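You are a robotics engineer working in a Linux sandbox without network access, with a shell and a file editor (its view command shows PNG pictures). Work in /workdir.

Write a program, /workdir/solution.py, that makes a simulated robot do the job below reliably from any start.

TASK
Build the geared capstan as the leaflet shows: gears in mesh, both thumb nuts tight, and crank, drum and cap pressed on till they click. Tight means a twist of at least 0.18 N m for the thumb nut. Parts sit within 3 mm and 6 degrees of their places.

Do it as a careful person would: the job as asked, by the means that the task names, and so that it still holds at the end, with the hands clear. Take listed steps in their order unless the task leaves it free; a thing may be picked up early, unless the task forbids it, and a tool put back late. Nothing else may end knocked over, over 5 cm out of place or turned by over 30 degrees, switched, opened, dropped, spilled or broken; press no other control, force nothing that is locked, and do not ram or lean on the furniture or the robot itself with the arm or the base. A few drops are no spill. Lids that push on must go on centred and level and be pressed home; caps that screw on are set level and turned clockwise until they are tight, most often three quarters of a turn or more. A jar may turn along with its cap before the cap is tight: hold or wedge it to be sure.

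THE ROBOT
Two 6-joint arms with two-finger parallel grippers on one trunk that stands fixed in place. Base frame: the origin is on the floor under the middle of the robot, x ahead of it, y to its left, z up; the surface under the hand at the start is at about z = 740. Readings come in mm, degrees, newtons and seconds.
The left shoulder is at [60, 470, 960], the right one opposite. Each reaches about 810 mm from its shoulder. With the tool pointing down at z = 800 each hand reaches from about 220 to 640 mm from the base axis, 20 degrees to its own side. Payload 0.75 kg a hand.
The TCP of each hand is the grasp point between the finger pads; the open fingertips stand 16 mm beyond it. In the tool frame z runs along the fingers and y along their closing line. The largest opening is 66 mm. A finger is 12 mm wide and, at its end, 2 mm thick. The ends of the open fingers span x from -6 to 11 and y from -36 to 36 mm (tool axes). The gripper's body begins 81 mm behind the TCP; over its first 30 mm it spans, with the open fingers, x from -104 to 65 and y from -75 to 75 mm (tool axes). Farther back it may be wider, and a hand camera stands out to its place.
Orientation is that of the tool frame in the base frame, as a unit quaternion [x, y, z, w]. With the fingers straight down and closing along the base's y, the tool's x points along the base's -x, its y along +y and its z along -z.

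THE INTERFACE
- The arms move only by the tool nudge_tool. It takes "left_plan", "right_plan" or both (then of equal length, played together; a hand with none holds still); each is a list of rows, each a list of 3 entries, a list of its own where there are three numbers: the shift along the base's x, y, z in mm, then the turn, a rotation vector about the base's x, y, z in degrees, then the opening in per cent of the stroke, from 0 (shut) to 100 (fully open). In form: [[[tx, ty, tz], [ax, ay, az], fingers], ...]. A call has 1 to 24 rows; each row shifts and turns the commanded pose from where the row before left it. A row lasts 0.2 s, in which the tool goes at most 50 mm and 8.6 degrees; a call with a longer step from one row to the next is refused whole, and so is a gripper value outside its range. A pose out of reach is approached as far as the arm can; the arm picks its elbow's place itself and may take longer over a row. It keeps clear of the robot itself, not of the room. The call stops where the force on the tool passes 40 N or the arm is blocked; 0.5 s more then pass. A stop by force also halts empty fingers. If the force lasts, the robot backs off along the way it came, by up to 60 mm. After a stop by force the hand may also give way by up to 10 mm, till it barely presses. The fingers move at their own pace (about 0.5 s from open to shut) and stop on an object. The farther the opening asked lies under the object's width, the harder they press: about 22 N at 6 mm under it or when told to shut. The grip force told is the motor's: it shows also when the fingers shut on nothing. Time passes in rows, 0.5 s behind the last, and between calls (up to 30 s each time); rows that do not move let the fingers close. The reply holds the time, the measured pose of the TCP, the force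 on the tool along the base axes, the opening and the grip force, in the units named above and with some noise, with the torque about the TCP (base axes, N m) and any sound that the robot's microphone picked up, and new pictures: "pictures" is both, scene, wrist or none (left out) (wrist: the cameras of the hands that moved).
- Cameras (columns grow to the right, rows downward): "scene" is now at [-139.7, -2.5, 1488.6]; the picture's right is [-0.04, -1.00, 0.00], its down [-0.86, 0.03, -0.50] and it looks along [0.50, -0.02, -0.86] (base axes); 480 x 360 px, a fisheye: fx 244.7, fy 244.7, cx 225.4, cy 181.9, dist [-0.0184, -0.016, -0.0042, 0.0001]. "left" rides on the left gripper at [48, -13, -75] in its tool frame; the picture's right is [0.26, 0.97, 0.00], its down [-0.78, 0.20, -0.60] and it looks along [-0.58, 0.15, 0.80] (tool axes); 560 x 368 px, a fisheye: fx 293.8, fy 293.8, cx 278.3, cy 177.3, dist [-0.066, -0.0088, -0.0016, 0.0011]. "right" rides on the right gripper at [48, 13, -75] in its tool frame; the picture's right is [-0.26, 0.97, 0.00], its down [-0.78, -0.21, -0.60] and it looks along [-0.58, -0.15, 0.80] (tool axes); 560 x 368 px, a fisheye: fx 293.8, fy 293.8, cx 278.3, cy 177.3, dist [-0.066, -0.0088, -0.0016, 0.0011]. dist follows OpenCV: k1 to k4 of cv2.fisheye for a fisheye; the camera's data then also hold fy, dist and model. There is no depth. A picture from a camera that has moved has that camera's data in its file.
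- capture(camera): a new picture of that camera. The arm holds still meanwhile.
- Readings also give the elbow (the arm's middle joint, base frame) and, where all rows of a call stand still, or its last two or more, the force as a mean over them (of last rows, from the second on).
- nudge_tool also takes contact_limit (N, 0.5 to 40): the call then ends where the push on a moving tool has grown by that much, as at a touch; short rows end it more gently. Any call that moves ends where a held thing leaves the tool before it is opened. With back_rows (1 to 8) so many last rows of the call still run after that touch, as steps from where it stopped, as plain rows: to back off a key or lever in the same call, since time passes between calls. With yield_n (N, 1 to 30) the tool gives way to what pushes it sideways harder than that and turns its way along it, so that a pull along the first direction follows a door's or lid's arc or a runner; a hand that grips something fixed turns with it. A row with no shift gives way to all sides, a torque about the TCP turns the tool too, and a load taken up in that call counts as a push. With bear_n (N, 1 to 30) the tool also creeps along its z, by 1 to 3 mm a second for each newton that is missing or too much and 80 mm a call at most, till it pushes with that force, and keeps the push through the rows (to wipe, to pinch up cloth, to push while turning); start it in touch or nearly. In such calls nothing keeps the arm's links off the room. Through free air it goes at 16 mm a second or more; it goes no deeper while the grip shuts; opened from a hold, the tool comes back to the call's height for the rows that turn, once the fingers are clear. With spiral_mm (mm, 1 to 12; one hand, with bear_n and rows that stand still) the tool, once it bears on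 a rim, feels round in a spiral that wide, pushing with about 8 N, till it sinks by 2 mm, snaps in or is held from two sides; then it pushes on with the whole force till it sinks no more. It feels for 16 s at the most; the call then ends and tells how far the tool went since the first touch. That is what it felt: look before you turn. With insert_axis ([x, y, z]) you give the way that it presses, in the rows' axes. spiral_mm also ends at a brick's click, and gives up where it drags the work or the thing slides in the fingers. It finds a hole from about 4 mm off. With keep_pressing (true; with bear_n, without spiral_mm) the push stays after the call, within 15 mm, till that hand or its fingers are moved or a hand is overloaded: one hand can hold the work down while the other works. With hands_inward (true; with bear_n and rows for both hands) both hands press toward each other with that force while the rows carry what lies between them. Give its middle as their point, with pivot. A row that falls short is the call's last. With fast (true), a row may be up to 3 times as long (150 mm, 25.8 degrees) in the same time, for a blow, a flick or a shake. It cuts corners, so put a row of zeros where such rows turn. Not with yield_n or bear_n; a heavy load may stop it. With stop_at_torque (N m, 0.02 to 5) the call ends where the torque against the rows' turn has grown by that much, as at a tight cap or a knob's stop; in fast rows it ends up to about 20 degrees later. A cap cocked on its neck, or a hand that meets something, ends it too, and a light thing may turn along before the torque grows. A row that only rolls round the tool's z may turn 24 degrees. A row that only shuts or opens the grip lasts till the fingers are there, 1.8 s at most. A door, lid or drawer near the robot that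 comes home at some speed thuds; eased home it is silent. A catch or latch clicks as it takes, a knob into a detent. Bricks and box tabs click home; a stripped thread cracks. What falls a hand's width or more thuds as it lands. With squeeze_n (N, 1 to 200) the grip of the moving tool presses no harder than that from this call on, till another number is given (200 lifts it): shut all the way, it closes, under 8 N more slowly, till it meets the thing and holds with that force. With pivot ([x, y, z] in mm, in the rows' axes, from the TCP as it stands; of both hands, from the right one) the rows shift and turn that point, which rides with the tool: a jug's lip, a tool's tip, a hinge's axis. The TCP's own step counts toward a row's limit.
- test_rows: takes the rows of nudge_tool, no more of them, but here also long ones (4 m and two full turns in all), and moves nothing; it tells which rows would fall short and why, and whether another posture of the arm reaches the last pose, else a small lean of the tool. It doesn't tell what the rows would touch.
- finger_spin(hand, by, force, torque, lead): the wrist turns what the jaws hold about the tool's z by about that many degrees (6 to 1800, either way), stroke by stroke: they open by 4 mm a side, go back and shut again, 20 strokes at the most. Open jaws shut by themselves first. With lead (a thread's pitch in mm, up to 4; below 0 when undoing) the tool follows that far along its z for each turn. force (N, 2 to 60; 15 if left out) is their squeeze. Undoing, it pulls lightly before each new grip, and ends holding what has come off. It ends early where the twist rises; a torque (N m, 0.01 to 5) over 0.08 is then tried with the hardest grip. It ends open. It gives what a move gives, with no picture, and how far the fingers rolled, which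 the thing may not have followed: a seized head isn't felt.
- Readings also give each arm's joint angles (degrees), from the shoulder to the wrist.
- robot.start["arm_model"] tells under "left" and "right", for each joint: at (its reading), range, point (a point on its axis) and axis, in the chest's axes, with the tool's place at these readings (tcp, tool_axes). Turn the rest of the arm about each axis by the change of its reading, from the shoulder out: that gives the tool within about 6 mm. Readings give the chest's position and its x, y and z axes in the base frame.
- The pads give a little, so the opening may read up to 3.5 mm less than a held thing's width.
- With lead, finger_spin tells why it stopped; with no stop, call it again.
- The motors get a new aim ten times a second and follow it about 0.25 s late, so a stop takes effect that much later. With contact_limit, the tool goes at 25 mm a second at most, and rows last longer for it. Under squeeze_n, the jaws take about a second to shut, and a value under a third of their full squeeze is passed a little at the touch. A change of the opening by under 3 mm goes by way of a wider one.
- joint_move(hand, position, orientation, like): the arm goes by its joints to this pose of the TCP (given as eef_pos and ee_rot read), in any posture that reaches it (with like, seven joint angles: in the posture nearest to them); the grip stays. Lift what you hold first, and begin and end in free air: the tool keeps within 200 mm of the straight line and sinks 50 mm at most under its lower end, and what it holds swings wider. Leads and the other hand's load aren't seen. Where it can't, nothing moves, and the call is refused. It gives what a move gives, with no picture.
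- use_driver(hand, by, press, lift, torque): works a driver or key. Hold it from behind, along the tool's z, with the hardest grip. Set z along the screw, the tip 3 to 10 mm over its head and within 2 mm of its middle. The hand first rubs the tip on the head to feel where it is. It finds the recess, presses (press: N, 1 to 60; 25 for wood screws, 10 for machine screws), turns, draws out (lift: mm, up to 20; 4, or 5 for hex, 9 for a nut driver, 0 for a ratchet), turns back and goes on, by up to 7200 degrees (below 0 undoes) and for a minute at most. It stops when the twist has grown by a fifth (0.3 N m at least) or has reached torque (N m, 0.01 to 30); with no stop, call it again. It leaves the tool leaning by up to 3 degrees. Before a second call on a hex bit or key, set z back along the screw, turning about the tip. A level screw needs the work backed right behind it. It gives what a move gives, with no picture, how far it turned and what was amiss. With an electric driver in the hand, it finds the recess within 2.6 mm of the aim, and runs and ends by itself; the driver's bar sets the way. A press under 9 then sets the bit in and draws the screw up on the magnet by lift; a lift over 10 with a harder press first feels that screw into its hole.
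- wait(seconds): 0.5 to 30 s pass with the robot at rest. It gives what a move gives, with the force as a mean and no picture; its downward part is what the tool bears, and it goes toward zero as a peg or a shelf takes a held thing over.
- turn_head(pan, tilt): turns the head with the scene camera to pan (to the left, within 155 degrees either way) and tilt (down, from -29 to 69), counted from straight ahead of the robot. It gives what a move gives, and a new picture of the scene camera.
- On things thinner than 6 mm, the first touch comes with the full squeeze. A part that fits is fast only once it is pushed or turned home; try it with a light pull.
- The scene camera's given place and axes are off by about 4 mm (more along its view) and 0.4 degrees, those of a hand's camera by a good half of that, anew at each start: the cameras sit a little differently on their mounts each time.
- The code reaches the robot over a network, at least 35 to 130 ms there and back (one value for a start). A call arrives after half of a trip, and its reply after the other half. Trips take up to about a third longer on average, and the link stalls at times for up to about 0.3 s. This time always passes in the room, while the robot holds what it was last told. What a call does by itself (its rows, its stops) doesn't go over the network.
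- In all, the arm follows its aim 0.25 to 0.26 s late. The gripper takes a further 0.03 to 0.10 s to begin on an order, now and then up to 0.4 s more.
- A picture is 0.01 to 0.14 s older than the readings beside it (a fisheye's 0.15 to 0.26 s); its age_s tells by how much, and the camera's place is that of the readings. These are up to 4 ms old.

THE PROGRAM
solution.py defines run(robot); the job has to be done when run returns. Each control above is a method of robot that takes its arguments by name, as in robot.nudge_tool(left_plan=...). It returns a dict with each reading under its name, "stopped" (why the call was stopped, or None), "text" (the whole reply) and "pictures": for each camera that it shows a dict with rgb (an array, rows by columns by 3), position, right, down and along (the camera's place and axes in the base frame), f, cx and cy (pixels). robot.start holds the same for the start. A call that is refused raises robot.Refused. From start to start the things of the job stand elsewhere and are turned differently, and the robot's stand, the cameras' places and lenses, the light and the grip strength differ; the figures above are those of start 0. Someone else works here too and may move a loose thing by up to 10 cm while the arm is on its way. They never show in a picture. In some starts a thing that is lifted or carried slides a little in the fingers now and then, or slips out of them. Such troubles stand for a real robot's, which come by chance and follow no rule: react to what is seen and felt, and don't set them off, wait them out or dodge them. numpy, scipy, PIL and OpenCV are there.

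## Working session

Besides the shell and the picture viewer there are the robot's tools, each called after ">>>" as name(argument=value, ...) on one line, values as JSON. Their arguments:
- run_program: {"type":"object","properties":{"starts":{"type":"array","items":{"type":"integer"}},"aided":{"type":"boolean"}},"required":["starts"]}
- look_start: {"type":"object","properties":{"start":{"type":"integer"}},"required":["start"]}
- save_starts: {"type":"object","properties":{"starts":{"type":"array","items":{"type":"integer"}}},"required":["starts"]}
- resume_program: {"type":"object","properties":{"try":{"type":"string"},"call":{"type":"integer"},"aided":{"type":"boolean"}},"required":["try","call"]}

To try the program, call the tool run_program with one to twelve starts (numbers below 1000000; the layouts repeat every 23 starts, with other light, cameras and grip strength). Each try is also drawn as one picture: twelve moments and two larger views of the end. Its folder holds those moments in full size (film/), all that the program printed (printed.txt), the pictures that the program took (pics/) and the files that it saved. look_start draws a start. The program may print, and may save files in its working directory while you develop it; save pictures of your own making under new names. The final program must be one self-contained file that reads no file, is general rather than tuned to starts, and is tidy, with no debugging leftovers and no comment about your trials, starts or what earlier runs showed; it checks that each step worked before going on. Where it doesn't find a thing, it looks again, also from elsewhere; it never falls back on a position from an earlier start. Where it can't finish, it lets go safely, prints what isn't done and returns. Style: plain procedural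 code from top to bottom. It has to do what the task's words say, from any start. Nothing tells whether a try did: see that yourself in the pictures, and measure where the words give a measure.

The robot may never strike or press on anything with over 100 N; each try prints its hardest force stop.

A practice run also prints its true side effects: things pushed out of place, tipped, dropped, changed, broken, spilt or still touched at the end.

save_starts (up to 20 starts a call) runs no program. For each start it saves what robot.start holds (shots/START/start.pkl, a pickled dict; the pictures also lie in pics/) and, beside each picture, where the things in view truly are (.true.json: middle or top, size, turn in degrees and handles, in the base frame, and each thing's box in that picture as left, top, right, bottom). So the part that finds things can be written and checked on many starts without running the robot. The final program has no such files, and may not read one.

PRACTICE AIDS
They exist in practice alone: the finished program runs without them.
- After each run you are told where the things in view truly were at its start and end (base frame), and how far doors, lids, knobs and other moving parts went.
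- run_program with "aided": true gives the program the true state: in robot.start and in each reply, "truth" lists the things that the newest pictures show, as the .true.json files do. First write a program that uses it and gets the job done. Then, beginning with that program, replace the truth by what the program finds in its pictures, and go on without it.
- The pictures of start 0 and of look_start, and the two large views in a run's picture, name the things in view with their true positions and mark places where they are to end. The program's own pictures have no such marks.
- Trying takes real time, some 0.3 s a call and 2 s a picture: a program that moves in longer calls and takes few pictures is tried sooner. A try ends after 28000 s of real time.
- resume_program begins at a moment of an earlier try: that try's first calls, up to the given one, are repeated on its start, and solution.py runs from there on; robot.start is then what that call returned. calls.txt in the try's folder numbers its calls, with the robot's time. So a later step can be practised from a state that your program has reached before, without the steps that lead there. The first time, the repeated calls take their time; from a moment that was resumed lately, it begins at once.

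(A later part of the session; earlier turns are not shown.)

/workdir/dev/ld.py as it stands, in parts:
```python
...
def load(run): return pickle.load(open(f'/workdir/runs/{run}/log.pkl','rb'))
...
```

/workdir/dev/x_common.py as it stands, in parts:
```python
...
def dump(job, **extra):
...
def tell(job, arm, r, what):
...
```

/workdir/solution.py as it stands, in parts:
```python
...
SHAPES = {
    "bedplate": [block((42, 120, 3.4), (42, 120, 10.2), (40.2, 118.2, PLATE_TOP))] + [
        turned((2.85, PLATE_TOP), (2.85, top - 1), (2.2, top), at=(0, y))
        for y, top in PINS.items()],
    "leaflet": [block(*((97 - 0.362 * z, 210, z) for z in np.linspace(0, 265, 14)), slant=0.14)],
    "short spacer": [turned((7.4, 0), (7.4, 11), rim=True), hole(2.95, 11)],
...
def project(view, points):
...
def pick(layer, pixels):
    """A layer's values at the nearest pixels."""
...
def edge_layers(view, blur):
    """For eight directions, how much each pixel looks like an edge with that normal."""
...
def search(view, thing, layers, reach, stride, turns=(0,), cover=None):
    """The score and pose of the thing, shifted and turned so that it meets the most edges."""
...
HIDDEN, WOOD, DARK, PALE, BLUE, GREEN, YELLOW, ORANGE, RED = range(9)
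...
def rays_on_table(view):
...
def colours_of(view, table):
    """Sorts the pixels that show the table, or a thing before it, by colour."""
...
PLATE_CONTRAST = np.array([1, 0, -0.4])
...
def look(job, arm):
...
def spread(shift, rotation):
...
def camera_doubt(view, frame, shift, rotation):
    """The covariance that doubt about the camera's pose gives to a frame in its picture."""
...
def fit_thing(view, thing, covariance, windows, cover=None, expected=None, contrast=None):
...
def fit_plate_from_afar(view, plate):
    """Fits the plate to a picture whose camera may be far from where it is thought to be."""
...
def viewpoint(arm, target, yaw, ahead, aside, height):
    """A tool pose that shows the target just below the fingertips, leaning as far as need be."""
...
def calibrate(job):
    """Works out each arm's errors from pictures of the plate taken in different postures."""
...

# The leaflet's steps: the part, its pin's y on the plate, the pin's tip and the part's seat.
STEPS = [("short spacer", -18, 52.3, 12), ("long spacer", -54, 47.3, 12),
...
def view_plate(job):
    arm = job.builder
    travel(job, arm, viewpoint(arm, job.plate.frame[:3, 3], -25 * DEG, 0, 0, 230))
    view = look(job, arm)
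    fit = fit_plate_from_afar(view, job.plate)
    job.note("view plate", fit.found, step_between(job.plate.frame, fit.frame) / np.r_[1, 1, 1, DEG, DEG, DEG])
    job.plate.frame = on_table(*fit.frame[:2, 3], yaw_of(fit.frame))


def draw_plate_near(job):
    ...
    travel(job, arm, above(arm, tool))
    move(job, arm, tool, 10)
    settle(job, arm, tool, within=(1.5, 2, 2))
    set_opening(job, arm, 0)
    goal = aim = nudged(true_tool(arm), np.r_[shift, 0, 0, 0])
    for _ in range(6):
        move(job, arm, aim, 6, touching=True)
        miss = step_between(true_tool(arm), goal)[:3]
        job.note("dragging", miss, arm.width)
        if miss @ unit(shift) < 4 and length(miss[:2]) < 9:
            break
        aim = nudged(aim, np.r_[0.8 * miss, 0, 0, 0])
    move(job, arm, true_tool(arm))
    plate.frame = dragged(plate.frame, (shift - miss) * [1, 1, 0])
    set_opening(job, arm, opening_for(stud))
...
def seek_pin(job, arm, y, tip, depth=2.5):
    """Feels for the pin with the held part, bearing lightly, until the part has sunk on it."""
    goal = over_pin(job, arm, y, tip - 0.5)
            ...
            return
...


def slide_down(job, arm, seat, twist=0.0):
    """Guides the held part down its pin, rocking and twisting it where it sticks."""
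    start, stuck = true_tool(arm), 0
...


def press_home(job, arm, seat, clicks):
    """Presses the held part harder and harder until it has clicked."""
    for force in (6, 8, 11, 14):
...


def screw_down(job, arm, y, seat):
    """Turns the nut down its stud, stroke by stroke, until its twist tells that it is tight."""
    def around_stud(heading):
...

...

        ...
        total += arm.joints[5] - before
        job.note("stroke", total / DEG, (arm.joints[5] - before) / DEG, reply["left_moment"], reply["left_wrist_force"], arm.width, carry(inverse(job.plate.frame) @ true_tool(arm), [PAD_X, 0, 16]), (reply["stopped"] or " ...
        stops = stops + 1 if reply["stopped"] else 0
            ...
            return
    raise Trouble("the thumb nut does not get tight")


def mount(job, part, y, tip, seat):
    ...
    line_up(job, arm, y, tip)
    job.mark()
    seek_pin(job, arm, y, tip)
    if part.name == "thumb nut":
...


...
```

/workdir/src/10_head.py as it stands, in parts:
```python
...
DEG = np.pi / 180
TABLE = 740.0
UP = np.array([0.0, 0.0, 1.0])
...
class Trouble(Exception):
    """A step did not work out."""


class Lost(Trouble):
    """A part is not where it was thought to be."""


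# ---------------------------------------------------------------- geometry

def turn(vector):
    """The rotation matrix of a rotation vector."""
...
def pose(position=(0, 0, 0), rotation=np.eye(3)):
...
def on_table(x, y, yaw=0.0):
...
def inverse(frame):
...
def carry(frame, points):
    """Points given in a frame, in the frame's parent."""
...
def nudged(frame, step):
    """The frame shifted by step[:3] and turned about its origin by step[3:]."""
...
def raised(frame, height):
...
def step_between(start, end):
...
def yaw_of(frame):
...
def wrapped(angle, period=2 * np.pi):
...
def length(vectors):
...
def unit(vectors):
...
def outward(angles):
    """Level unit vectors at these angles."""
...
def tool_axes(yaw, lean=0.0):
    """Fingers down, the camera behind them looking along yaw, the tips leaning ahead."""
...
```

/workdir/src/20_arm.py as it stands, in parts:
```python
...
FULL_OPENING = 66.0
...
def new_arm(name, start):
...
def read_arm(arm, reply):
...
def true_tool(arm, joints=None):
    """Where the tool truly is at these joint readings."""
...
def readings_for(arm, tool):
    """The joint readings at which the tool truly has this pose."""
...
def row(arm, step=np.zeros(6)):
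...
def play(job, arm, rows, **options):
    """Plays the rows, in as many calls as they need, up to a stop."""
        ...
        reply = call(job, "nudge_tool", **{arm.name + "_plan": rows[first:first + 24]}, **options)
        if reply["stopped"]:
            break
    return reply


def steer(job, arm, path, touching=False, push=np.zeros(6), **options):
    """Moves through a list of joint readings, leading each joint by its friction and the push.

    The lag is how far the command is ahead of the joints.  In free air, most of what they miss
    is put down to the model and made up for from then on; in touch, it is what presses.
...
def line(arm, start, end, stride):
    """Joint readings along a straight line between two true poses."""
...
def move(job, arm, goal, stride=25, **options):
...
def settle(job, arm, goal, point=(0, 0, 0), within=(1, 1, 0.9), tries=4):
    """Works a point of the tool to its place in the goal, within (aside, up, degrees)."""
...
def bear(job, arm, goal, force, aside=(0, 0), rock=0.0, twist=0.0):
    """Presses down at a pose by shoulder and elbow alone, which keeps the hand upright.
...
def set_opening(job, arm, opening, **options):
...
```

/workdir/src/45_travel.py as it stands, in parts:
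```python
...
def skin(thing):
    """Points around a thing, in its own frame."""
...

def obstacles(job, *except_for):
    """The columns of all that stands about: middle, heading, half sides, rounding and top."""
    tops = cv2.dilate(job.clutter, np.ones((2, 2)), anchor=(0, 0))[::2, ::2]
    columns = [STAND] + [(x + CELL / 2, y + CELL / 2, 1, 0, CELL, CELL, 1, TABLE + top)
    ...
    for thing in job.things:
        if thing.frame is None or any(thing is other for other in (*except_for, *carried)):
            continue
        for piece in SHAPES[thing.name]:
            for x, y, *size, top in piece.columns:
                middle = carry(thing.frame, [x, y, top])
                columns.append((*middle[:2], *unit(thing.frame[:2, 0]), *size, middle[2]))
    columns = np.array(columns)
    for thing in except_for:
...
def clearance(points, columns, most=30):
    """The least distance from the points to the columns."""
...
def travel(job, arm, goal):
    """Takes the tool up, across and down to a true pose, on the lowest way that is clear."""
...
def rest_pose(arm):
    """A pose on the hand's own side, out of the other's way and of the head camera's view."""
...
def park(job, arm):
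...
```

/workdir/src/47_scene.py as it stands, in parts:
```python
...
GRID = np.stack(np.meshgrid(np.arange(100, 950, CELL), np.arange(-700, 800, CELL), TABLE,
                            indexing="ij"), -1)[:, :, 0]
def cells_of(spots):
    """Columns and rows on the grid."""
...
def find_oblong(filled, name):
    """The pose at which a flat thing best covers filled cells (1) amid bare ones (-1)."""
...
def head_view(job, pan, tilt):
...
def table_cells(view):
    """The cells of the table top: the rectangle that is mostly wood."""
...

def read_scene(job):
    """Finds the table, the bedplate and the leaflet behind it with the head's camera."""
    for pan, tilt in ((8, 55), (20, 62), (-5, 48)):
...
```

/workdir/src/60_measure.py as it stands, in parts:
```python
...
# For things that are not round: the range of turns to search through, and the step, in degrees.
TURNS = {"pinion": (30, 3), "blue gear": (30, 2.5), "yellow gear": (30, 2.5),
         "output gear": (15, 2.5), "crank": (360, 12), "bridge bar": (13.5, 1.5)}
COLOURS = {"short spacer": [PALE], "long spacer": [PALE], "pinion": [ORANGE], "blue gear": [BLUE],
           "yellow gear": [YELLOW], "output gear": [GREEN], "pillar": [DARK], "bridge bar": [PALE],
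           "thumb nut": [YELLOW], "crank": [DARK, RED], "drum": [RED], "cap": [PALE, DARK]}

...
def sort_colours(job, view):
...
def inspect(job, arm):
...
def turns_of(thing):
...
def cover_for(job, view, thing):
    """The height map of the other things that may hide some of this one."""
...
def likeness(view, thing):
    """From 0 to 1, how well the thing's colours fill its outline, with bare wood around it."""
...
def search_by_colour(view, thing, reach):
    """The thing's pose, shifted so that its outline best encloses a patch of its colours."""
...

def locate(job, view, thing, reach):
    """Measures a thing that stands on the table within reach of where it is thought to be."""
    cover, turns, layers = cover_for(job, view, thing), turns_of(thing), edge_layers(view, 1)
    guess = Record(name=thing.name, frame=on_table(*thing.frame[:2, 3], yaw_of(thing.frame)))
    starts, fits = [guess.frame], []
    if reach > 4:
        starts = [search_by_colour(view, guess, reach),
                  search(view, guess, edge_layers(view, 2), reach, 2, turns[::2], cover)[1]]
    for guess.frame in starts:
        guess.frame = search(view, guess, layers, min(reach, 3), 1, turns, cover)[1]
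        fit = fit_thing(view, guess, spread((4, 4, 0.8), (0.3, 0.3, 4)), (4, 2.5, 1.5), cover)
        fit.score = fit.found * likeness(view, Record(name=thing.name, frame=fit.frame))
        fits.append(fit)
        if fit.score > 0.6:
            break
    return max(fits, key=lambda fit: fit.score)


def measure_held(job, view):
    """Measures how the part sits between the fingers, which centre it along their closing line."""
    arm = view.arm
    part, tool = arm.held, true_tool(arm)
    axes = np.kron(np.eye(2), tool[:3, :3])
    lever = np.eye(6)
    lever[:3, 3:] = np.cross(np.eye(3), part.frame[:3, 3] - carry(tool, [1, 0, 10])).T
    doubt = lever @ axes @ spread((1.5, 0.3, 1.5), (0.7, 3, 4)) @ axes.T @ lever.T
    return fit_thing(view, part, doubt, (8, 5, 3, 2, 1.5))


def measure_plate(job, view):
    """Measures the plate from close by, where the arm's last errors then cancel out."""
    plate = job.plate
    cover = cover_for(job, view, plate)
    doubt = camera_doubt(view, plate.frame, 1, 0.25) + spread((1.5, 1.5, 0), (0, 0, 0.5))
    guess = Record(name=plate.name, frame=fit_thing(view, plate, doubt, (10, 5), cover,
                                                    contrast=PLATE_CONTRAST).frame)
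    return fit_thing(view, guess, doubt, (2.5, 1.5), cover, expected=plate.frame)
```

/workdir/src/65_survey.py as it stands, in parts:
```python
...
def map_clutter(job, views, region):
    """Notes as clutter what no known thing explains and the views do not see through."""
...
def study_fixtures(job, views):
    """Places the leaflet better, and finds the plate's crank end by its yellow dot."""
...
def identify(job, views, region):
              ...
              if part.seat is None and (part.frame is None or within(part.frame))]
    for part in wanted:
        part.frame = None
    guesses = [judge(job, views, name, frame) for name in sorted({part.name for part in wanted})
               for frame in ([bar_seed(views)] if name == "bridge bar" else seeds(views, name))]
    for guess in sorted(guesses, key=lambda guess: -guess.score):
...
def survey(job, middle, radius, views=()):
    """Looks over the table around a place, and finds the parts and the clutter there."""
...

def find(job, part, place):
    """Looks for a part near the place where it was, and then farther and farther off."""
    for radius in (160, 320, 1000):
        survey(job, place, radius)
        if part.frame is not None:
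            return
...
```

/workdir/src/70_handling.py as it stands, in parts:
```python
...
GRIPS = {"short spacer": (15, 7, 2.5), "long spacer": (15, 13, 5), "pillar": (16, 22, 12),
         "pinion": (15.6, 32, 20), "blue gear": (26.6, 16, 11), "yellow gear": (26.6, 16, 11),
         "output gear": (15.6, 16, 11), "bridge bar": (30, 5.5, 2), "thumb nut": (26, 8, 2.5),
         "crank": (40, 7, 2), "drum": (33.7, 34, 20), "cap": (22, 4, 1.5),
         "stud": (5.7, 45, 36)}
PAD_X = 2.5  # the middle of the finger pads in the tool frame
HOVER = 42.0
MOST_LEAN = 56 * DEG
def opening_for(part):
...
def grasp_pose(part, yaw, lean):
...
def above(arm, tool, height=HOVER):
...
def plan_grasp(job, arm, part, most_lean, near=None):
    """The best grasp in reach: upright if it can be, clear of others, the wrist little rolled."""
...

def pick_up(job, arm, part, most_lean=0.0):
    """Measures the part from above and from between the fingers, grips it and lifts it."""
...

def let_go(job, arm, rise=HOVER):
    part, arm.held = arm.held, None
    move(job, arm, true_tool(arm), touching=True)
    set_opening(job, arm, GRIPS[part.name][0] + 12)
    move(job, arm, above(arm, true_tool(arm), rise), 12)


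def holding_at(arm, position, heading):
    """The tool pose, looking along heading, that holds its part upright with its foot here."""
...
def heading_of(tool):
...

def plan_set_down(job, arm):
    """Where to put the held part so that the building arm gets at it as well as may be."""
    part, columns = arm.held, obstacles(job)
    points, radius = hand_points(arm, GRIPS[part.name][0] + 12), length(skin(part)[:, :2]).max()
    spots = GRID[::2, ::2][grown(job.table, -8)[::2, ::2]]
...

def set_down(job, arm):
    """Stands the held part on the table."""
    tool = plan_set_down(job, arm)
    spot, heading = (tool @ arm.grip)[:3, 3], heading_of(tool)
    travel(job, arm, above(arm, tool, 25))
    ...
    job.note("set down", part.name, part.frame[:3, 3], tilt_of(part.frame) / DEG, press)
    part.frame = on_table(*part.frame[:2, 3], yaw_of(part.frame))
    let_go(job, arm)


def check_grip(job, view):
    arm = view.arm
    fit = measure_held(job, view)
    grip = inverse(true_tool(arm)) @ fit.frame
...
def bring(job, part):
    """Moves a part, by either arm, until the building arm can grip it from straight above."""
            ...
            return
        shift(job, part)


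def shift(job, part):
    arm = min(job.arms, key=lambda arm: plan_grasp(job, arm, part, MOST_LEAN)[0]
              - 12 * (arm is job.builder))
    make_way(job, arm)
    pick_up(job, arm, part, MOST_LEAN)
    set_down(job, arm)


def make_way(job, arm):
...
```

View /workdir/dev/v.png

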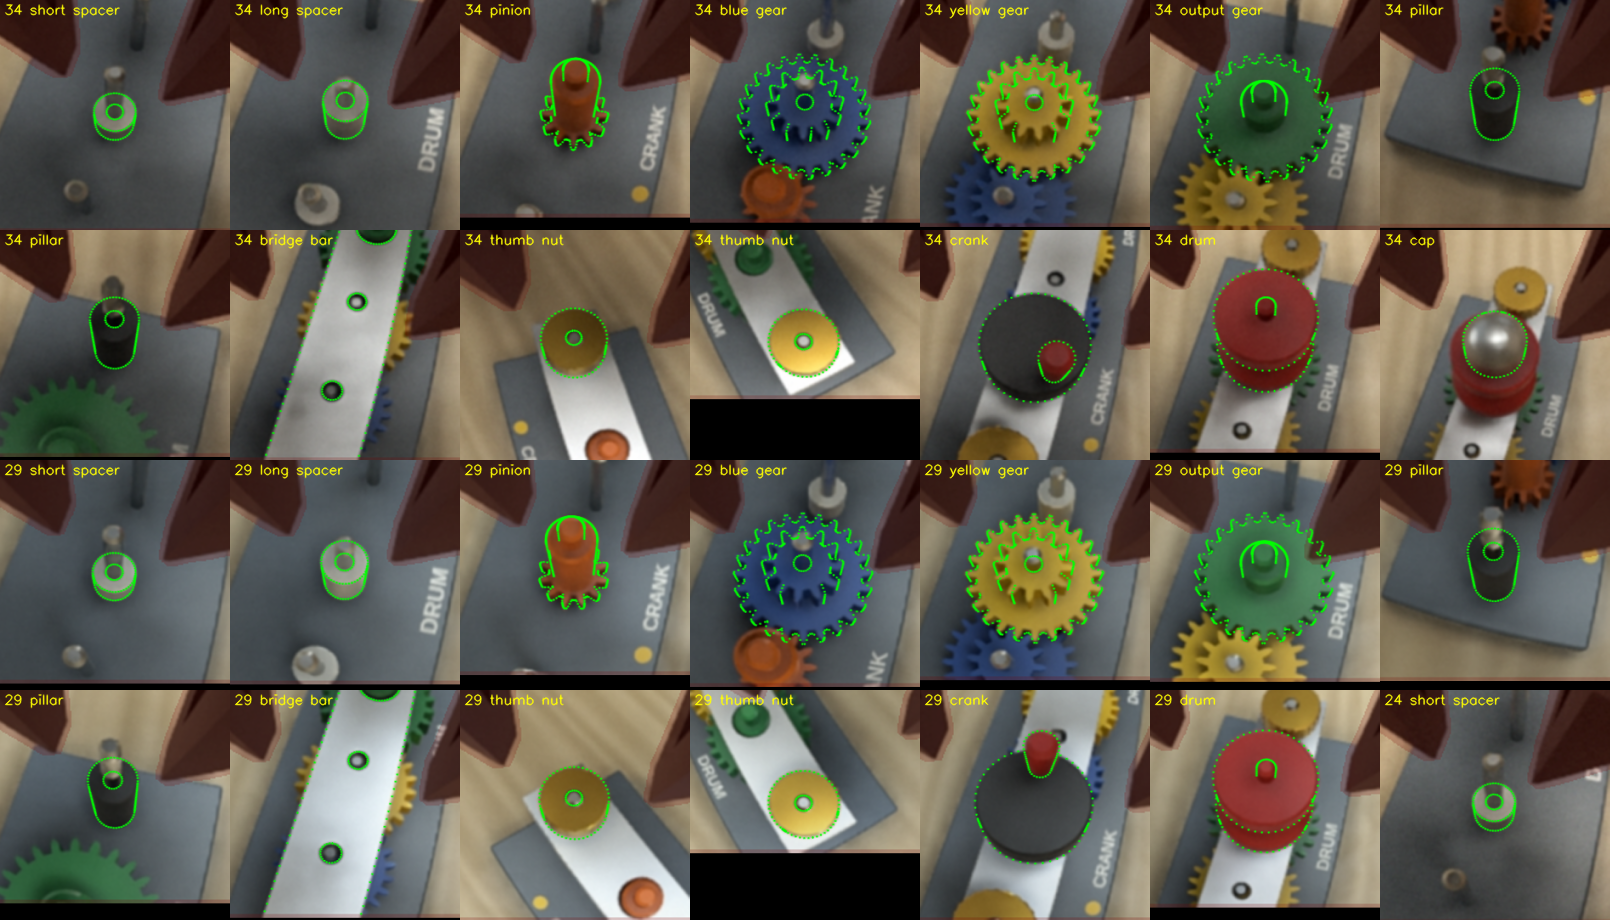

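```bash
cd /workdir; cp -r src dev/src_023; python3 - <<'E'
def sub(path, a, b):
    s=open(path).read(); assert s.count(a)==1,(path,a,s.count(a)); open(path,'w').write(s.replace(a,b))

# ---- arm: notice a part that has left the fingers
sub('src/10_head.py','''class Lost(Trouble):
    """A part is not where it was thought to be."""


''','')
sub('src/20_arm.py','''    if reply["stopped"]:
        arm.lag = np.zeros(6)
        if not touching:
            raise Trouble(f"the {arm.name} arm was stopped: {reply['stopped']}")
    return reply
''','''    if reply["stopped"]:
        arm.lag = np.zeros(6)
    if arm.held and arm.width < GRIPS[arm.held.name][0] - 8:
        part, arm.held = arm.held, None
        raise lost(part, "has slipped out of the fingers")
    if reply["stopped"] and not touching:
        raise Trouble(f"the {arm.name} arm was stopped: {reply['stopped']}")
    return reply
''')
sub('src/10_head.py','''    """A step did not work out."""

''','''    """A step did not work out."""


def lost(part, reason):
    """Keeps only the place where a part was last known to be, and returns the trouble."""
    part.last_place, part.frame, part.seat = part.frame[:3, 3], None, None
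    return Trouble(f"the {part.name} {reason}")

''')

# ---- travel: columns of things
sub('src/45_travel.py','''def obstacles(job, *except_for):
    """The columns of all that stands about: middle, heading, half sides, rounding and top."""
''','''def columns_of(thing):
    """A thing's columns: middle, heading, half sides, rounding and top."""
    columns = []
    for piece in SHAPES[thing.name]:
        for x, y, *size, top in piece.columns:
            middle = carry(thing.frame, [x, y, top])
            columns.append((*middle[:2], *unit(thing.frame[:2, 0]), *size, middle[2]))
    return columns


def obstacles(job, *except_for):
    """The columns of all that stands about."""
''')
sub('src/45_travel.py','''        if thing.frame is None or any(thing is other for other in (*except_for, *carried)):
            continue
        for piece in SHAPES[thing.name]:
            for x, y, *size, top in piece.columns:
                middle = carry(thing.frame, [x, y, top])
                columns.append((*middle[:2], *unit(thing.frame[:2, 0]), *size, middle[2]))
''','''        if thing.frame is not None and all(thing is not other for other in (*except_for, *carried)):
            columns += columns_of(thing)
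''')

# ---- measuring
s=open('src/60_measure.py').read()
i=s.index('def locate(')
s=s[:i]+'''def locate(job, view, thing, reach):
    """Measures a thing that stands upright within reach of where it is thought to be."""
    cover, turns, layers = cover_for(job, view, thing), turns_of(thing), edge_layers(view, 1)

    def starts():
        if reach > 4:
            yield search_by_colour(view, thing, reach)
            yield search(view, thing, edge_layers(view, 2), reach, 2, turns[::2], cover)[1]
        yield search(view, thing, layers, reach, 1, turns[::2], cover)[1]

    fits = []
    for frame in starts():
        guess = Record(name=thing.name, frame=frame)
        guess.frame = search(view, guess, layers, 3, 1, turns, cover)[1]
        fit = fit_thing(view, guess, spread((4, 4, 0.8), (0.3, 0.3, 4)), (3, 2, 1.5), cover)
        fit.score = fit.found * likeness(view, Record(name=thing.name, frame=fit.frame))
        fits.append(fit)
        if fit.score > 0.6:
            break
    return max(fits, key=lambda fit: fit.score)


def measure_held(view):
    """Measures how the part sits between the fingers, which centre it along their closing line."""
    arm = view.arm
    part, tool = arm.held, true_tool(arm)
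    pads, axes = carry(tool, [1, 0, 10]), np.kron(np.eye(2), tool[:3, :3])
    lever = np.eye(6)
    lever[:3, 3:] = np.cross(np.eye(3), part.frame[:3, 3] - pads).T
    doubt = lever @ axes @ spread((1.5, 0.3, 1.5), (0.7, 3, 4)) @ axes.T @ lever.T
    best = fit_thing(view, part, doubt, (8, 5, 3, 2, 1.5))
    if best.found < 0.55:  # it may have slid or swung
        layers = edge_layers(view, 1)
        for drop, swing in product((0, 5), np.array([0, -10, 10]) * DEG):
            swung = nudged(pose(pads), np.r_[-drop * UP, swing * tool[:3, 1]]) @ pose(-pads)
            guess = Record(name=part.name, frame=swung @ part.frame)
            guess.frame = search(view, guess, layers, 7, 1)[1]
            fit = fit_thing(view, guess, 4 * doubt, (3, 2, 1.5), expected=part.frame)
            if fit.found > best.found + 0.1:
                best = fit
    return best


def put_plate(job, frame):
    job.plate.frame = frame
    for part in job.parts:
        if part.seat is not None:
            part.frame = frame @ part.seat


def on_plate(job, frame):
    return inverse(job.plate.frame) @ frame


def measure_plate(job, view):
    """Measures the plate from close by, where the arm's last errors then cancel out."""
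    plate = job.plate
    cover = cover_for(job, view, plate)
    doubt = camera_doubt(view, plate.frame, 1, 0.25) + spread((1.5, 1.5, 0), (0, 0, 0.5))
    for windows in ((10, 5), (30, 20, 10, 5)):
        rough = fit_thing(view, plate, doubt, windows, cover, contrast=PLATE_CONTRAST).frame
        fit = fit_thing(view, Record(name=plate.name, frame=rough), doubt, (2.5, 1.5), cover,
                        expected=plate.frame)
        job.note("plate", fit.found, fit.extent, step_between(job.plate.frame, fit.frame) / np.r_[1, 1, 1, DEG, DEG, DEG])
        if fit.found > 0.6:
            put_plate(job, fit.frame)
            return
        doubt = doubt + spread((8, 8, 0), (0, 0, 3))
    raise Trouble("the bedplate is not where it was")


def measure_on_pin(job, view, part, step):
    """Fits a part to its pin's line, at its seat or higher up; None if it is not there."""
    cover, layers = cover_for(job, view, part), edge_layers(view, 1)
    for heights in ([step.seat], np.arange(step.seat, step.tip, 2.5)):
        guesses = [Record(name=part.name, frame=job.plate.frame @ pose((0, step.y, height)))
                   for height in heights]
        frame = max((search(view, guess, layers, 1, 1, turns_of(part), cover) for guess in guesses),
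                    key=lambda result: result[0])[1]
        expected = on_plate(job, frame)
        expected[:2, 3] = 0, step.y
        fit = fit_thing(view, Record(name=part.name, frame=frame), spread((0.6, 0.6, 3), (0.7, 0.7, 4)),
                        (3, 2, 1.5), cover, job.plate.frame @ expected)
        job.note("on pin", part.name, fit.found, fit.extent, on_plate(job, fit.frame)[:3, 3] - [0, step.y, step.seat])
        if fit.found > 0.45 and fit.extent > 80:
            return on_plate(job, fit.frame)
    return None
'''
open('src/60_measure.py','w').write(s)

sub('src/65_survey.py','''def find(job, part, place):
    """Looks for a part near the place where it was, and then farther and farther off."""
    for radius in (160, 320, 1000):
        survey(job, place, radius)
''','''def find(job, part):
    """Looks for a part near the place where it was, and then farther and farther off."""
    for radius in (160, 320, 1000):
        survey(job, job.plate.frame[:3, 3] if part.last_place is None else part.last_place, radius)
''')
sub('src/65_survey.py','''    for part in wanted:
        part.frame = None
''','''    for part in wanted:
        if part.frame is not None:
            part.last_place, part.frame = part.frame[:3, 3], None
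''')

# ---- handling
s=open('src/70_handling.py').read()
i=s.index('def pick_up('); j=s.index('def let_go(')
s=s[:i]+'''def grasp_for(job, arm, part, most_lean=0.0, near=None):
    tool = plan_grasp(job, arm, part, most_lean, near)[1]
    if tool is None:
        raise Trouble(f"the {arm.name} hand has no way to grip the {part.name}")
    return tool


def upright_on_table(frame):
    return on_table(*frame[:2, 3], yaw_of(frame))


def close_on(job, arm, part, tool):
    """Goes down to a grasp, measures the part between the fingers and grips it."""
    move(job, arm, above(arm, tool, 20))
    for _ in range(2):
        move(job, arm, tool, 10)
        settle(job, arm, tool, within=(1.2, 0.8, 1.2))
        fit = locate(job, inspect(job, arm), part, 4)
        shift = fit.frame[:3, 3] - part.frame[:3, 3]
        job.note("at grasp", part.name, fit.found, fit.score, shift, step_between(tool, true_tool(arm)) / np.r_[1, 1, 1, DEG, DEG, DEG])
        tool, part.frame = pose(tool[:3, 3] + shift, tool[:3, :3]), fit.frame
        if length(step_between(tool, true_tool(arm))[:3]) < 3:
            break
    set_opening(job, arm, 0)
    job.note("width", arm.width)
    if abs(arm.width + 1.5 - GRIPS[part.name][0]) > 4:
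        raise Trouble(f"the fingers did not close on the {part.name}")
    arm.held, arm.grip = part, inverse(true_tool(arm)) @ part.frame
    arm.grip[1, 3] -= carry(arm.grip, GRIPS[part.name][1] * UP)[1]


def pick_up(job, arm, part, most_lean=0.0):
    """Measures the part from above, grips it and lifts it."""
    make_way(job, arm)
    arm.opening, tool = opening_for(part), grasp_for(job, arm, part, most_lean)
    for reach in (16, 6, 6):
        travel(job, arm, above(arm, tool))
        fit = locate(job, inspect(job, arm), part, reach)
        job.note("hover", part.name, fit.found, fit.score, step_between(part.frame, fit.frame)[:3])
        if fit.score < 0.2:
            raise lost(part, "is not where it was")
        part.frame = upright_on_table(fit.frame)
        before, tool = tool, grasp_for(job, arm, part, most_lean, tool)
        if length(step_between(before, tool)[:3]) < 6:
            break
    close_on(job, arm, part, tool)
    move(job, arm, above(arm, true_tool(arm), 30), 10)


'''+s[j:]
open('src/70_handling.py','w').write(s)
sub('src/70_handling.py','''def plan_set_down(job, arm):
    """Where to put the held part so that the building arm gets at it as well as may be."""
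    part, columns = arm.held, obstacles(job)
''','''def plan_set_down(job, arm, keep_free):
    """Where to put the held part so that the building arm gets at it as well as may be."""
    part, columns = arm.held, np.vstack([obstacles(job), *keep_free])
''')
sub('src/70_handling.py','''def set_down(job, arm):
    """Stands the held part on the table."""
    tool = plan_set_down(job, arm)
''','''def set_down(job, arm, keep_free=()):
    """Stands the held part on the table, away from these columns too."""
    tool = plan_set_down(job, arm, keep_free)
''')
sub('src/70_handling.py','''    part.frame = on_table(*part.frame[:2, 3], yaw_of(part.frame))
    let_go(job, arm)
''','''    let_go(job, arm)
    part.frame = upright_on_table(part.frame)
''')
sub('src/70_handling.py','fit = measure_held(job, view)','fit = measure_held(view)')
sub('src/70_handling.py','''def shift(job, part):
    arm = min(job.arms, key=lambda arm: plan_grasp(job, arm, part, MOST_LEAN)[0]
              - 12 * (arm is job.builder))
    make_way(job, arm)
    pick_up(job, arm, part, MOST_LEAN)
    set_down(job, arm)
''','''def move_part(job, part, keep_free=()):
    arm = min(job.arms, key=lambda arm: plan_grasp(job, arm, part, MOST_LEAN)[0]
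              - 12 * (arm is job.builder))
    pick_up(job, arm, part, MOST_LEAN)
    set_down(job, arm, keep_free)
''')
sub('src/70_handling.py','        shift(job, part)\n','        move_part(job, part)\n')
sub('src/70_handling.py','''def let_go(job, arm, rise=HOVER):
    part, arm.held = arm.held, None
    move(job, arm, true_tool(arm), touching=True)
    set_opening(job, arm, GRIPS[part.name][0] + 12)
    move(job, arm, above(arm, true_tool(arm), rise), 12)
''','''def let_go(job, arm):
    """Takes the pressure off what the hand grips, opens and rises."""
    arm.held = None
    move(job, arm, true_tool(arm), touching=True)
    set_opening(job, arm, arm.width + 13)
    move(job, arm, above(arm, true_tool(arm)), 12)
''')
E
cat > src/75_plate.py <<'E'


# ---------------------------------------------------------------- drawing the plate into reach

def find_plate(job):
    """Looks at the plate from above, and from the head as well if it is not where it was."""
    arm = job.builder
    make_way(job, arm)
    for yaw in (-25, 10, -50):
        goal = viewpoint(arm, job.plate.frame[:3, 3], yaw * DEG, 0, 0, 230)
        if goal is not None:
            travel(job, arm, goal)
            fit = fit_plate_from_afar(look(job, arm), job.plate)
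            job.note("view plate", fit.found, step_between(job.plate.frame, fit.frame) / np.r_[1, 1, 1, DEG, DEG, DEG])
            if fit.found > 0.5:
                put_plate(job, upright_on_table(fit.frame))
                return
        park(job, arm)
        spot_plate(job)
    raise Trouble("the bedplate is not to be found")


def far_stud(job):
    """The stud that is farther from the builder, turned so that its y points along the plate."""
    ends = [job.plate.frame @ pose(rotation=turn(angle * UP)) @ pose((0, -100, 0)) for angle in (0, np.pi)]
    return Record(name="stud", frame=max(ends, key=lambda end: length(end[:3, 3] - job.builder.shoulder)))


def dragged(stud, shift):
    """About where the plate ends when this stud is pulled by a level shift."""
    frame = stud.frame @ pose((0, 100, 0))
    for _ in range(10):
        aside, along, _ = frame[:3, :3].T @ shift / 10
        frame = frame @ pose((0.36 * aside, along, 0), turn(aside / 156 * UP))
    return frame


def plan_drag(job):
    """The pull on the far stud that lets the builder stand upright over it; None if it can now."""
    arm, stud = job.builder, far_stud(job)
    excess = length((stud.frame[:3, 3] - arm.shoulder)[:2]) - 572
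    if excess < 14:
        return None
    inward = np.arctan2(*(arm.shoulder - stud.frame[:3, 3])[1::-1])
    columns, options = obstacles(job, job.plate), []
    for angle in np.arange(-40, 41, 5) * DEG:
        shift = outward(inward + angle) * min(excess, 62) / np.cos(angle)
        end = dragged(stud, shift)
        moved = step_between(dragged(stud, 0 * shift), end)
        cost = (2 * max(10 - clearance(carry(end, skin(job.plate)), columns), 0) + 0.1 * length(shift)
                + 5 * max(length(moved[:2]) - 40, 0) + 5 * max(abs(moved[5]) / DEG - 22, 0))
        options.append((cost, shift))
    job.note("drag", *min(options, key=lambda option: option[0]))
    return min(options, key=lambda option: option[0])[1]


def clear_way(job, shift):
    """Moves the loose parts that the plate would run into."""
    way = [column for share in (0.5, 1.1) for column in
           columns_of(Record(name="bedplate", frame=dragged(far_stud(job), share * shift)))]
    for part in job.parts:
        if part.frame is not None and clearance(carry(part.frame, skin(part)), np.array(way)) < 5:
            job.note("in the way", part.name)
            move_part(job, part, way)


def drag_plate(job, shift):
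    arm = job.builder
    make_way(job, arm)
    arm.opening = opening_for(far_stud(job))
    travel(job, arm, above(arm, grasp_for(job, arm, far_stud(job), MOST_LEAN)))
    measure_plate(job, look(job, arm))
    stud = far_stud(job)
    tool = grasp_for(job, arm, stud, MOST_LEAN, true_tool(arm))
    move(job, arm, tool, 10)
    settle(job, arm, tool, within=(1.5, 2, 2))
    set_opening(job, arm, 0)
    start = true_tool(arm)
    goal = aim = nudged(start, np.r_[shift, 0, 0, 0])
    for _ in range(6):
        move(job, arm, aim, 6, touching=True)
        miss = step_between(true_tool(arm), goal)[:3]
        job.note("dragging", miss, arm.width)
        if miss @ unit(shift) < 4 and length(miss[:2]) < 9:
            break
        aim = nudged(aim, np.r_[0.8 * miss, 0, 0, 0])
    move(job, arm, true_tool(arm))
    end = dragged(stud, step_between(start, true_tool(arm))[:3] * [1, 1, 0])
    put_plate(job, end @ inverse(dragged(stud, 0 * shift)) @ job.plate.frame)
    let_go(job, arm)


def draw_plate_near(job):
    """Slides the bare plate by its far stud until the builder reaches all of its pins."""
    for _ in range(4):
        shift = plan_drag(job)
        if shift is None:
            return
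        clear_way(job, shift)
        drag_plate(job, shift)
        job.builder.opening = FULL_OPENING
        find_plate(job)
    raise Trouble("the bedplate stays out of reach")
E
cat > src/80_build.py <<'E'


# ---------------------------------------------------------------- building

# The leaflet's steps: the part, its pin's y towards the crank end, the pin's tip and the seat.
STEPS = [("short spacer", -18, 52.3, 12), ("long spacer", -54, 47.3, 12),
         ("pinion", 54, 47.3, 12), ("blue gear", 18, 52.3, 12),
         ("yellow gear", -18, 52.3, 23), ("output gear", -54, 47.3, 34),
         ("pillar", 100, 69.5, 12), ("pillar", -100, 69.5, 12), ("bridge bar", 0, 69.5, 46),
         ("thumb nut", 100, 69.5, 55), ("thumb nut", -100, 69.5, 55),
         ("crank", 54, 64.8, 57), ("drum", -54, 64.8, 57), ("cap", -54, 103, 96)]
PRESSED = "crank", "drum", "cap"
ALONG_PINS = -90 * DEG  # the hand's heading on the plate, its fingers across the row of pins
THREAD, PITCH = 6.0, 1.0
FULL_THREAD = THREAD / PITCH * 2 * np.pi


def over_pin(job, step, height):
    """The tool pose that holds the builder's part on its pin's line."""
    arm, foot = job.builder, np.array([0, step.y, height])
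    tool = holding_at(arm, foot, ALONG_PINS)
    if step.name == "bridge bar":
        tool = pose(foot, turn(-wrapped(yaw_of(tool @ arm.grip), np.pi) * UP)) @ pose(-foot) @ tool
    return job.plate.frame @ tool


def held_foot(job, step):
    """Where the held part's foot is from the foot of its pin."""
    return on_plate(job, job.builder.held.frame)[:3, 3] - [0, step.y, 0]


def line_up(job, step):
    """Measures the held part and the plate in one picture, and brings the part over its pin."""
    arm = job.builder
    travel(job, arm, over_pin(job, step, step.tip + 22))
    view = look(job, arm)
    check_grip(job, view)
    measure_plate(job, view)
    goal = over_pin(job, step, step.tip + 2.5)
    move(job, arm, goal, 5)
    settle(job, arm, goal, arm.grip[:3, 3], (1, 1.5, 0.4 if step.name == "bridge bar" else 0.9))


def seek_pin(job, step):
    """Feels for the pin with the held part, bearing lightly, until the part has sunk on it."""
    arm, goal = job.builder, over_pin(job, step, step.tip - 0.5)
    aside, force = np.zeros(2), 3.5
    across = unit(np.cross(UP, goal[:3, 3] - arm.shoulder))[:2]
    for index, offset in enumerate((0, 0, 0, 0, 1.2, 1.2, -1.2, -1.2, 2.4, 2.4, -2.4, -2.4)):
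        r = bear(job, arm, goal, force, aside + 2 * offset * across, rock=min(2.5 * index, 3 + abs(offset)))
        height = held_foot(job, step)[2]
        tell(job, arm, r, "seek")
        if height < step.tip - 2.5 or job.clicks > step.clicks:
            return
        force = min(force + 1, 6)
        if height > step.tip - 1:
            aside += 0.7 * ((goal @ arm.grip)[:2, 3] + offset * across - arm.held.frame[:2, 3])
    raise Trouble(f"the {step.name} does not find its pin")


def slide_down(job, step):
    """Guides the held part down its pin, rocking and twisting it where it sticks."""
    arm, foot, stuck = job.builder, held_foot(job, step), 0
    start = nudged(over_pin(job, step, 0), np.r_[job.plate.frame[:3, :2] @ foot[:2], 0, 0, 0])
    height = foot[2]
    while height > step.seat + 1 and stuck < (6 if height > step.seat + 3 else 1):
        aim = max(height - (2 if stuck else 9), step.seat)
        r = bear(job, arm, raised(start, aim), 3 + stuck, rock=2.0 * (stuck > 0), twist=4 * DEG * stuck)
        tell(job, arm, r, "slide")
        before, height = height, held_foot(job, step)[2]
        stuck = stuck + 1 if before - height < 1.5 else 0
    if height > step.seat + 3:
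        raise Trouble(f"the {step.name} does not go down to its seat")


def press_home(job, step):
    """Presses the held part harder and harder until it has clicked."""
    arm = job.builder
    for force in (6, 8, 11, 14):
        if length(held_foot(job, step)[:2]) > 5:
            break
        r = bear(job, arm, raised(true_tool(arm), -0.5), force, rock=1.5 * (job.clicks == step.clicks))
        tell(job, arm, r, "press")
        if job.clicks > step.clicks:
            return
    raise Trouble(f"the {step.name} does not click")


def around_nut(job, step, heading, tips):
    """The tool pose with the nut between the pads and the fingertips this far above its foot."""
    axes = tool_axes(heading)
    foot = step.seat + THREAD * max(1 - step.turned / FULL_THREAD, 0)
    return job.plate.frame @ pose([0, step.y, foot + tips] - axes @ [PAD_X, 0, 16], axes)


def roll(job, step, angle, tips=5.5, **options):
    """Rolls the hand clockwise about the stud."""
    arm, stride = job.builder, (24 if options.get("fast") else 8) * DEG
    angles = np.linspace(0, angle, int(np.ceil(abs(angle) / stride - 1e-6)) + 1)[1:]
    headings = heading_of(on_plate(job, true_tool(arm))) - angles
    path = [readings_for(arm, around_nut(job, step, heading, tips)) for heading in headings]
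    return steer(job, arm, path, touching=True, **options)


def regrip_nut(job, step):
    """Opens, rolls the wrist back, centres the hand on the stud by sight and shuts again."""
    arm = job.builder
    set_opening(job, arm, 50)
    roll(job, step, -95 * DEG - arm.joints[5], fast=True)
    measure_plate(job, look(job, arm))
    goal = around_nut(job, step, heading_of(on_plate(job, true_tool(arm))), 5.5)
    settle(job, arm, goal, (PAD_X, 0, 10), (1, 1.5, 1.5), 5)
    set_opening(job, arm, 0)
    if abs(arm.width + 1 - GRIPS[step.name][0]) > 3:
        raise Trouble("the fingers have missed the thumb nut")


def stroke(job, step, angle, **options):
    """Turns the gripped nut, and tells whether its twist has stopped the hand."""
    arm = job.builder
    before = arm.joints[5]
    reply = roll(job, step, angle, **options)
    step.turned += arm.joints[5] - before
    job.note("stroke", step.turned / DEG, (arm.joints[5] - before) / DEG, reply["left_moment"], reply["left_wrist_force"], arm.width, carry(inverse(job.plate.frame) @ true_tool(arm), [PAD_X, 0, 16]), (reply["stopped"] or "")[:60], [(t['yaw'], t['centre'][2]) for t in reply.get('truth') or [] if t['name'] == 'thumb nut' and length(t['centre'][:2] - true_tool(arm)[:2, 3]) < 30])
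    return bool(reply["stopped"])


def screw_down(job, step):
    """Turns the nut down its stud until its twist has stopped two strokes, then nips it up."""
    arm, nut, stops = job.builder, job.builder.held, 0
    for force in (4, 5, 6):
        if held_foot(job, step)[2] > step.seat + THREAD + 1:
            r = bear(job, arm, over_pin(job, step, step.seat + THREAD), force, rock=2)
            tell(job, arm, r, "nut down")
    arm.held, nut.seat = None, pose((0, step.y, step.seat + THREAD / 2))
    if not step.turned:
        stroke(job, step, 60 * DEG, tips=2, stop_at_torque=0.17)
    for _ in range(26):
        regrip_nut(job, step)
        left = FULL_THREAD - step.turned
        stopped = stroke(job, step, np.clip(left + 45 * DEG, 24 * DEG, 184 * DEG),
                         stop_at_torque=0.17 if left > 184 * DEG else 0.14)
        stops = stops + 1 if stopped and step.turned > FULL_THREAD - 90 * DEG else 0
        if stops == 2:
            break
    else:
        raise Trouble("the thumb nut does not get tight")
    for _ in range(2):
        regrip_nut(job, step)
        stroke(job, step, 16 * DEG)


def look_at_pin(job, part, step):
    """Looks from above whether the part is on its pin, and notes how it sits there."""
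    arm = job.builder
    seated = Record(name=part.name, frame=job.plate.frame @ pose((0, step.y, step.seat)))
    goal = above(arm, grasp_pose(seated, yaw_of(job.plate.frame) + ALONG_PINS, 0))
    if length(step_between(goal, true_tool(arm))[:3]) > 15:
        arm.opening = opening_for(part)
        travel(job, arm, goal)
    view = look(job, arm)
    measure_plate(job, view)
    part.seat = measure_on_pin(job, view, part, step)
    if part.seat is not None:
        part.seat = pose((0, step.y, part.seat[2, 3]), turn(yaw_of(part.seat) * UP))
        put_plate(job, job.plate.frame)
    return part.seat is not None


def mount(job, part, step):
    """Puts a part on its pin unless it is on it, drives it home, lets go and checks it."""
    arm = job.builder
    if part.seat is None:
        pick_up(job, arm, part)
        line_up(job, step)
        job.mark()
        seek_pin(job, step)
    else:
        set_opening(job, arm, opening_for(part))
        close_on(job, arm, part, grasp_for(job, arm, part, near=true_tool(arm)))
        part.seat = None
    if part.name == "thumb nut":
        screw_down(job, step)
    elif part.name in PRESSED:
        press_home(job, step)
    else:
        slide_down(job, step)
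    part.seat = pose((0, step.y, step.seat), turn(yaw_of(on_plate(job, part.frame)) * UP))
    let_go(job, arm)
    if not look_at_pin(job, part, step):
        raise lost(part, "is not seen on its pin")
    if part.seat[2, 3] > step.seat + 3.5:
        raise Trouble(f"the {part.name} sits too high")
    part.seat[2, 3] = step.seat
E
cat > src/90_main.py <<'E'


# ---------------------------------------------------------------- the job

def new_job(robot):
    plate, leaflet, *parts = things = [
        Record(name=name, frame=None, seat=None, last_place=None)
        for name in ("bedplate", "leaflet", *(step[0] for step in STEPS))]
    arms = [new_arm(name, robot.start) for name in ("left", "right")]
    return Record(robot=robot, arms=arms, builder=arms[0], plate=plate, leaflet=leaflet, parts=parts,
                  things=things, clutter=np.zeros(GRID.shape[:2]), clicks=0, surveyed=False)


def free_hands(job):
    """Lifts both hands off whatever they touch, and puts down what they hold."""
    for arm in job.arms:
        if not arm.held and arm.opening < 1:
            set_opening(job, arm, max(arm.width + 13, 45))
        if true_tool(arm)[2, 3] < TABLE + 130:
            move(job, arm, above(arm, true_tool(arm), 60), 8, touching=True)
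    for arm in job.arms:
        if arm.held:
            set_down(job, arm)


def persist(job, work, *arguments):
    """Does a piece of work, and begins it anew with free hands where something goes amiss."""
    for attempt in range(7):
        try:
            if attempt:
                free_hands(job)
            return work(job, attempt > 0, *arguments)
        except Trouble as trouble:
            print(f"Setback: {trouble}.")
            job.note("SETBACK", trouble)
            last = trouble
    raise last


def get_ready(job, again):
    """Finds the plate, calibrates the arms on it, finds the parts and draws the plate into reach."""
    if not job.surveyed:
        for arm in job.arms:
            move(job, arm, rest_pose(arm), 35)
        read_scene(job)
        views = calibrate(job)
        study_fixtures(job, views)
        survey(job, job.plate.frame[:3, 3], 490, [sort_colours(job, view) for view in views])
        job.surveyed = True
        job.mark()
    elif again:
        find_plate(job)
    draw_plate_near(job)


def next_part(job, name):
    """The loose part of this name that is handiest for the builder."""
    def distance(part):
        return np.inf if part.frame is None else length(part.frame[:3, 3] - job.builder.shoulder)

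    return min((part for part in job.parts if part.name == name and part.seat is None), key=distance)


def do_step(job, again, part, step):
    """Fetches a part and mounts it; after a setback, looks first where things have got to."""
    if again:
        find_plate(job)
        place = part.last_place if part.frame is None else part.frame[:3, 3]
        pin = carry(job.plate.frame, [0, step.y, 0])
        if place is not None and length((place - pin)[:2]) < 40:
            if not look_at_pin(job, part, step):
                part.last_place, part.frame = place, None
    if part.seat is None:
        if part.frame is None:
            find(job, part)
        bring(job, part)
    mount(job, part, step)


def run(robot):
    job, to_do = new_job(robot), list(STEPS)
    try:
        persist(job, get_ready)
        while to_do:
            name, y, tip, seat = to_do[0]
            step = Record(name=name, y=job.crank_end * y, tip=tip, seat=seat, clicks=job.clicks, turned=0.0)
            persist(job, do_step, next_part(job, name), step)
            to_do.pop(0)
        print("The capstan is built.")
    except Trouble as trouble:
        print(f"Giving up: {trouble}. Not fitted: {', '.join(step[0] for step in to_do)}.")
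    try:
        free_hands(job)
        for arm in job.arms:
            park(job, arm)
    except Trouble as trouble:
        print(f"The hands could not be drawn back: {trouble}.")
E
python3 - <<'E'
def sub(path, a, b):
    s=open(path).read(); assert s.count(a)==1,(path,a,s.count(a)); open(path,'w').write(s.replace(a,b))
s=open('/workdir/src/47_scene.py').read()
i=s.index('def read_scene(')
s=s[:i]+'''HEAD_DOUBT = (6, 6, 0.1), (0.01, 0.01, 3)


def spot_plate(job):
    """Finds the table and the bedplate on it with the head's camera, and returns its view."""
    for pan, tilt in ((8, 55), (20, 62), (-5, 48)):
        view = head_view(job, pan, tilt)
        job.table = table_cells(view)
        view.colours = colours_of(view, ~view.blind & pick(job.table, cells_of(rays_on_table(view))))
        seen = pick(view.colours, project(view, GRID + 8 * UP))
        score, frame = find_oblong(np.isin(seen, (DARK, PALE, BLUE)) * 1.0 - (seen == WOOD), "bedplate")
        job.note("scene", score, frame[:2, 3], yaw_of(frame) / DEG)
        if score > 0.65:
            put_plate(job, fit_thing(view, Record(name="bedplate", frame=frame), spread(*HEAD_DOUBT),
                                     (3, 2), contrast=PLATE_CONTRAST).frame)
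            return view
    raise Trouble("the bedplate is not to be seen")


def read_scene(job):
    """Finds the bedplate, the leaflet that stands behind it and what else is on the table."""
    view = job.overview = spot_plate(job)
    leaflet = job.leaflet
    leaflet.frame = job.plate.frame @ pose((280, 0, 0))
    leaflet.frame = search(view, leaflet, edge_layers(view, 1.5), 150, 6,
                           np.arange(-12, 13, 3) * DEG)[1]
    leaflet.frame = fit_thing(view, leaflet, spread(*HEAD_DOUBT), (4, 2.5)).frame
    map_clutter(job, [view], job.table)
'''
open('/workdir/src/47_scene.py','w').write(s)
E
cat > dev/x_full.py <<'E'
def hook(job):
    out = open('notes.txt', 'w'); job.LOG = []; job.n = getattr(job, 'n', 0); job.tag = getattr(job, 'tag', '')
    def note(*a): print('[%d]' % job.n, *[round(x, 2) if isinstance(x, float) else x for x in a], file=out, flush=True)
    def log(control, arguments, reply):
        job.n += 1
        job.LOG.append((job.tag, dict(reply, control=control, arguments=arguments, n=job.n, arms=[dict(error=a.error.copy(), mount=a.mount.copy(), lag=a.lag.copy(), held=a.held and a.held.name) for a in job.arms],
                                      things=[(t.name, t.frame, t.seat) for t in job.things] if reply.get('pictures') else None)))
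        heard = [l for l in reply['text'].split('\n') if l.startswith('heard')]
        if (heard and heard != ['heard: snap']) or (reply.get('stopped') and 'stop_at_torque' not in arguments): note('!!', heard, reply.get('stopped'))
    def mark():
        state = {k: v for k, v in vars(job).items() if k not in ('robot', 'note', 'log', 'LOG', 'mark')}
        pickle.dump(state, open('state_%d.pkl' % job.n, 'wb')); note('checkpoint')
    job.note, job.log, job.mark = note, log, mark
    return job
RESUME = None
LAST = 99
def run(robot):
    job = new_job(robot)
    if RESUME:
        vars(job).update(pickle.load(open(RESUME, 'rb')))
        for t in job.things: t.last_place = getattr(t, 'last_place', None)
        job.surveyed = True
        for arm in job.arms: read_arm(arm, robot.start)
    hook(job)
    try:
        if not RESUME or job.tag == 'ready': job.step = 0; job.tag = 'ready'; persist(job, get_ready)
        while job.step < min(len(STEPS), LAST):
            name, y, tip, seat = STEPS[job.step]
            job.tag = name; job.note('=====', job.tag, job.LOG[-1][1]['clock'] if job.LOG else '')
            job.mark()
            step = Record(name=name, y=job.crank_end * y, tip=tip, seat=seat, clicks=job.clicks, turned=0.0)
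            persist(job, do_step, next_part(job, name), step)
            job.step += 1
        print('built')
    except Trouble as e:
        job.note('TROUBLE', e); print(job.tag, e)
    finally: dump(job)
    try:
        free_hands(job)
        for arm in job.arms: park(job, arm)
        play(job, job.builder, [row(job.builder)], pictures='scene')
    finally: dump(job)
E
sed -i 's/^        job.mark()\n        seek_pin//' src/80_build.py
python3 - <<'E'
s=open('/workdir/src/80_build.py').read().replace("        job.mark()\n","");open('/workdir/src/80_build.py','w').write(s)
E
dev/build.sh dev/x_common.py dev/x_full.py; python3 -m pyflakes solution.py 2>/dev/null | head; grep -n "checkpoint" runs/023_start24/notes.txt | tail -5
cat > dev/res.sh <<'E'
#!/bin/bash
# usage: res.sh run call [LAST]
cd /workdir; dev/build.sh dev/x_common.py dev/x_full.py
echo "RESUME='/workdir/runs/$1/state_$2.pkl'; LAST=${3:-99}" >> solution.py
E
chmod +x dev/res.sh; dev/res.sh 023_start24 329
```

```text
167:[321] checkpoint
173:[329] checkpoint
184:[362] checkpoint
208:[486] checkpoint
219:[517] checkpoint
```

>>> resume_program(try="023_start24", call=329, aided=true)

```text
start 24: the program ran to its end; ended at 1327 s after 411 calls; force stops 0; side effects: none; picture: runs/024_start24/film.png
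truly, at the start (base frame, mm): drive pinion middle [469.0, 331.0, 766.0], turned -40.0 degrees; double gear middle [674.0, 385.0, 750.0], turned 44.0 degrees; double gear middle [635.0, -294.0, 750.0], turned -172.0 degrees; output gear middle [525.0, -264.0, 755.0], turned -122.0 degrees; short spacer middle [294.0, 251.0, 745.0], turned -142.0 degrees; long spacer middle [352.0, 81.0, 751.0], turned -167.0 degrees; bridge pillar middle [319.0, 359.0, 757.0], turned -46.0 degrees; bridge pillar middle [585.0, 211.0, 757.0], turned -158.0 degrees; bridge bar middle [288.0, 84.0, 744.0], turned -95.0 degrees; thumb nut middle [253.0, -188.0, 747.0], turned -63.0 degrees; thumb nut middle [537.0, -133.0, 747.0], turned -94.0 degrees; hand crank middle [464.0, -115.0, 754.0], turned -147.0 degrees; capstan drum middle [593.0, 74.0, 763.0], turned 38.0 degrees; drum cap middle [553.0, -57.0, 748.0], turned -59.0 degrees; capstan bedplate middle [445.0, 100.0, 775.0], turned -90.0 degrees; launch motor middle [270.0, -361.0, 750.0], turned -96.0 degrees
truly, at the end (base frame, mm): drive pinion middle [437.0, 177.0, 778.0], turned -171.0 degrees; double gear middle [432.0, 141.0, 762.0], turned -60.0 degrees; double gear middle [426.0, 105.0, 773.0], turned 150.0 degrees; output gear middle [420.0, 70.0, 789.0], turned -178.0 degrees; bridge pillar middle [413.0, 25.0, 769.0], turned 82.0 degrees; bridge bar middle [429.0, 124.0, 790.0], turned -99.0 degrees; thumb nut middle [444.0, 222.0, 802.0], turned 5.0 degrees; thumb nut middle [413.0, 24.0, 802.0], turned -167.0 degrees; hand crank middle [437.0, 177.0, 812.0], turned 160.0 degrees; capstan drum middle [420.0, 70.0, 820.0], turned -84.0 degrees; drum cap middle [420.0, 70.0, 844.0], turned -125.0 degrees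; steering servo middle [265.0, -450.0, 753.0], turned -82.0 degrees; launch motor middle [270.0, -361.0, 750.0], turned -96.0 degrees; trim weight middle [345.0, -465.0, 748.0], turned -95.0 degrees; launch battery middle [345.0, -370.0, 750.0], turned -86.0 degrees; deck bollard middle [440.0, -450.0, 750.0], turned -90.0 degrees
built
```

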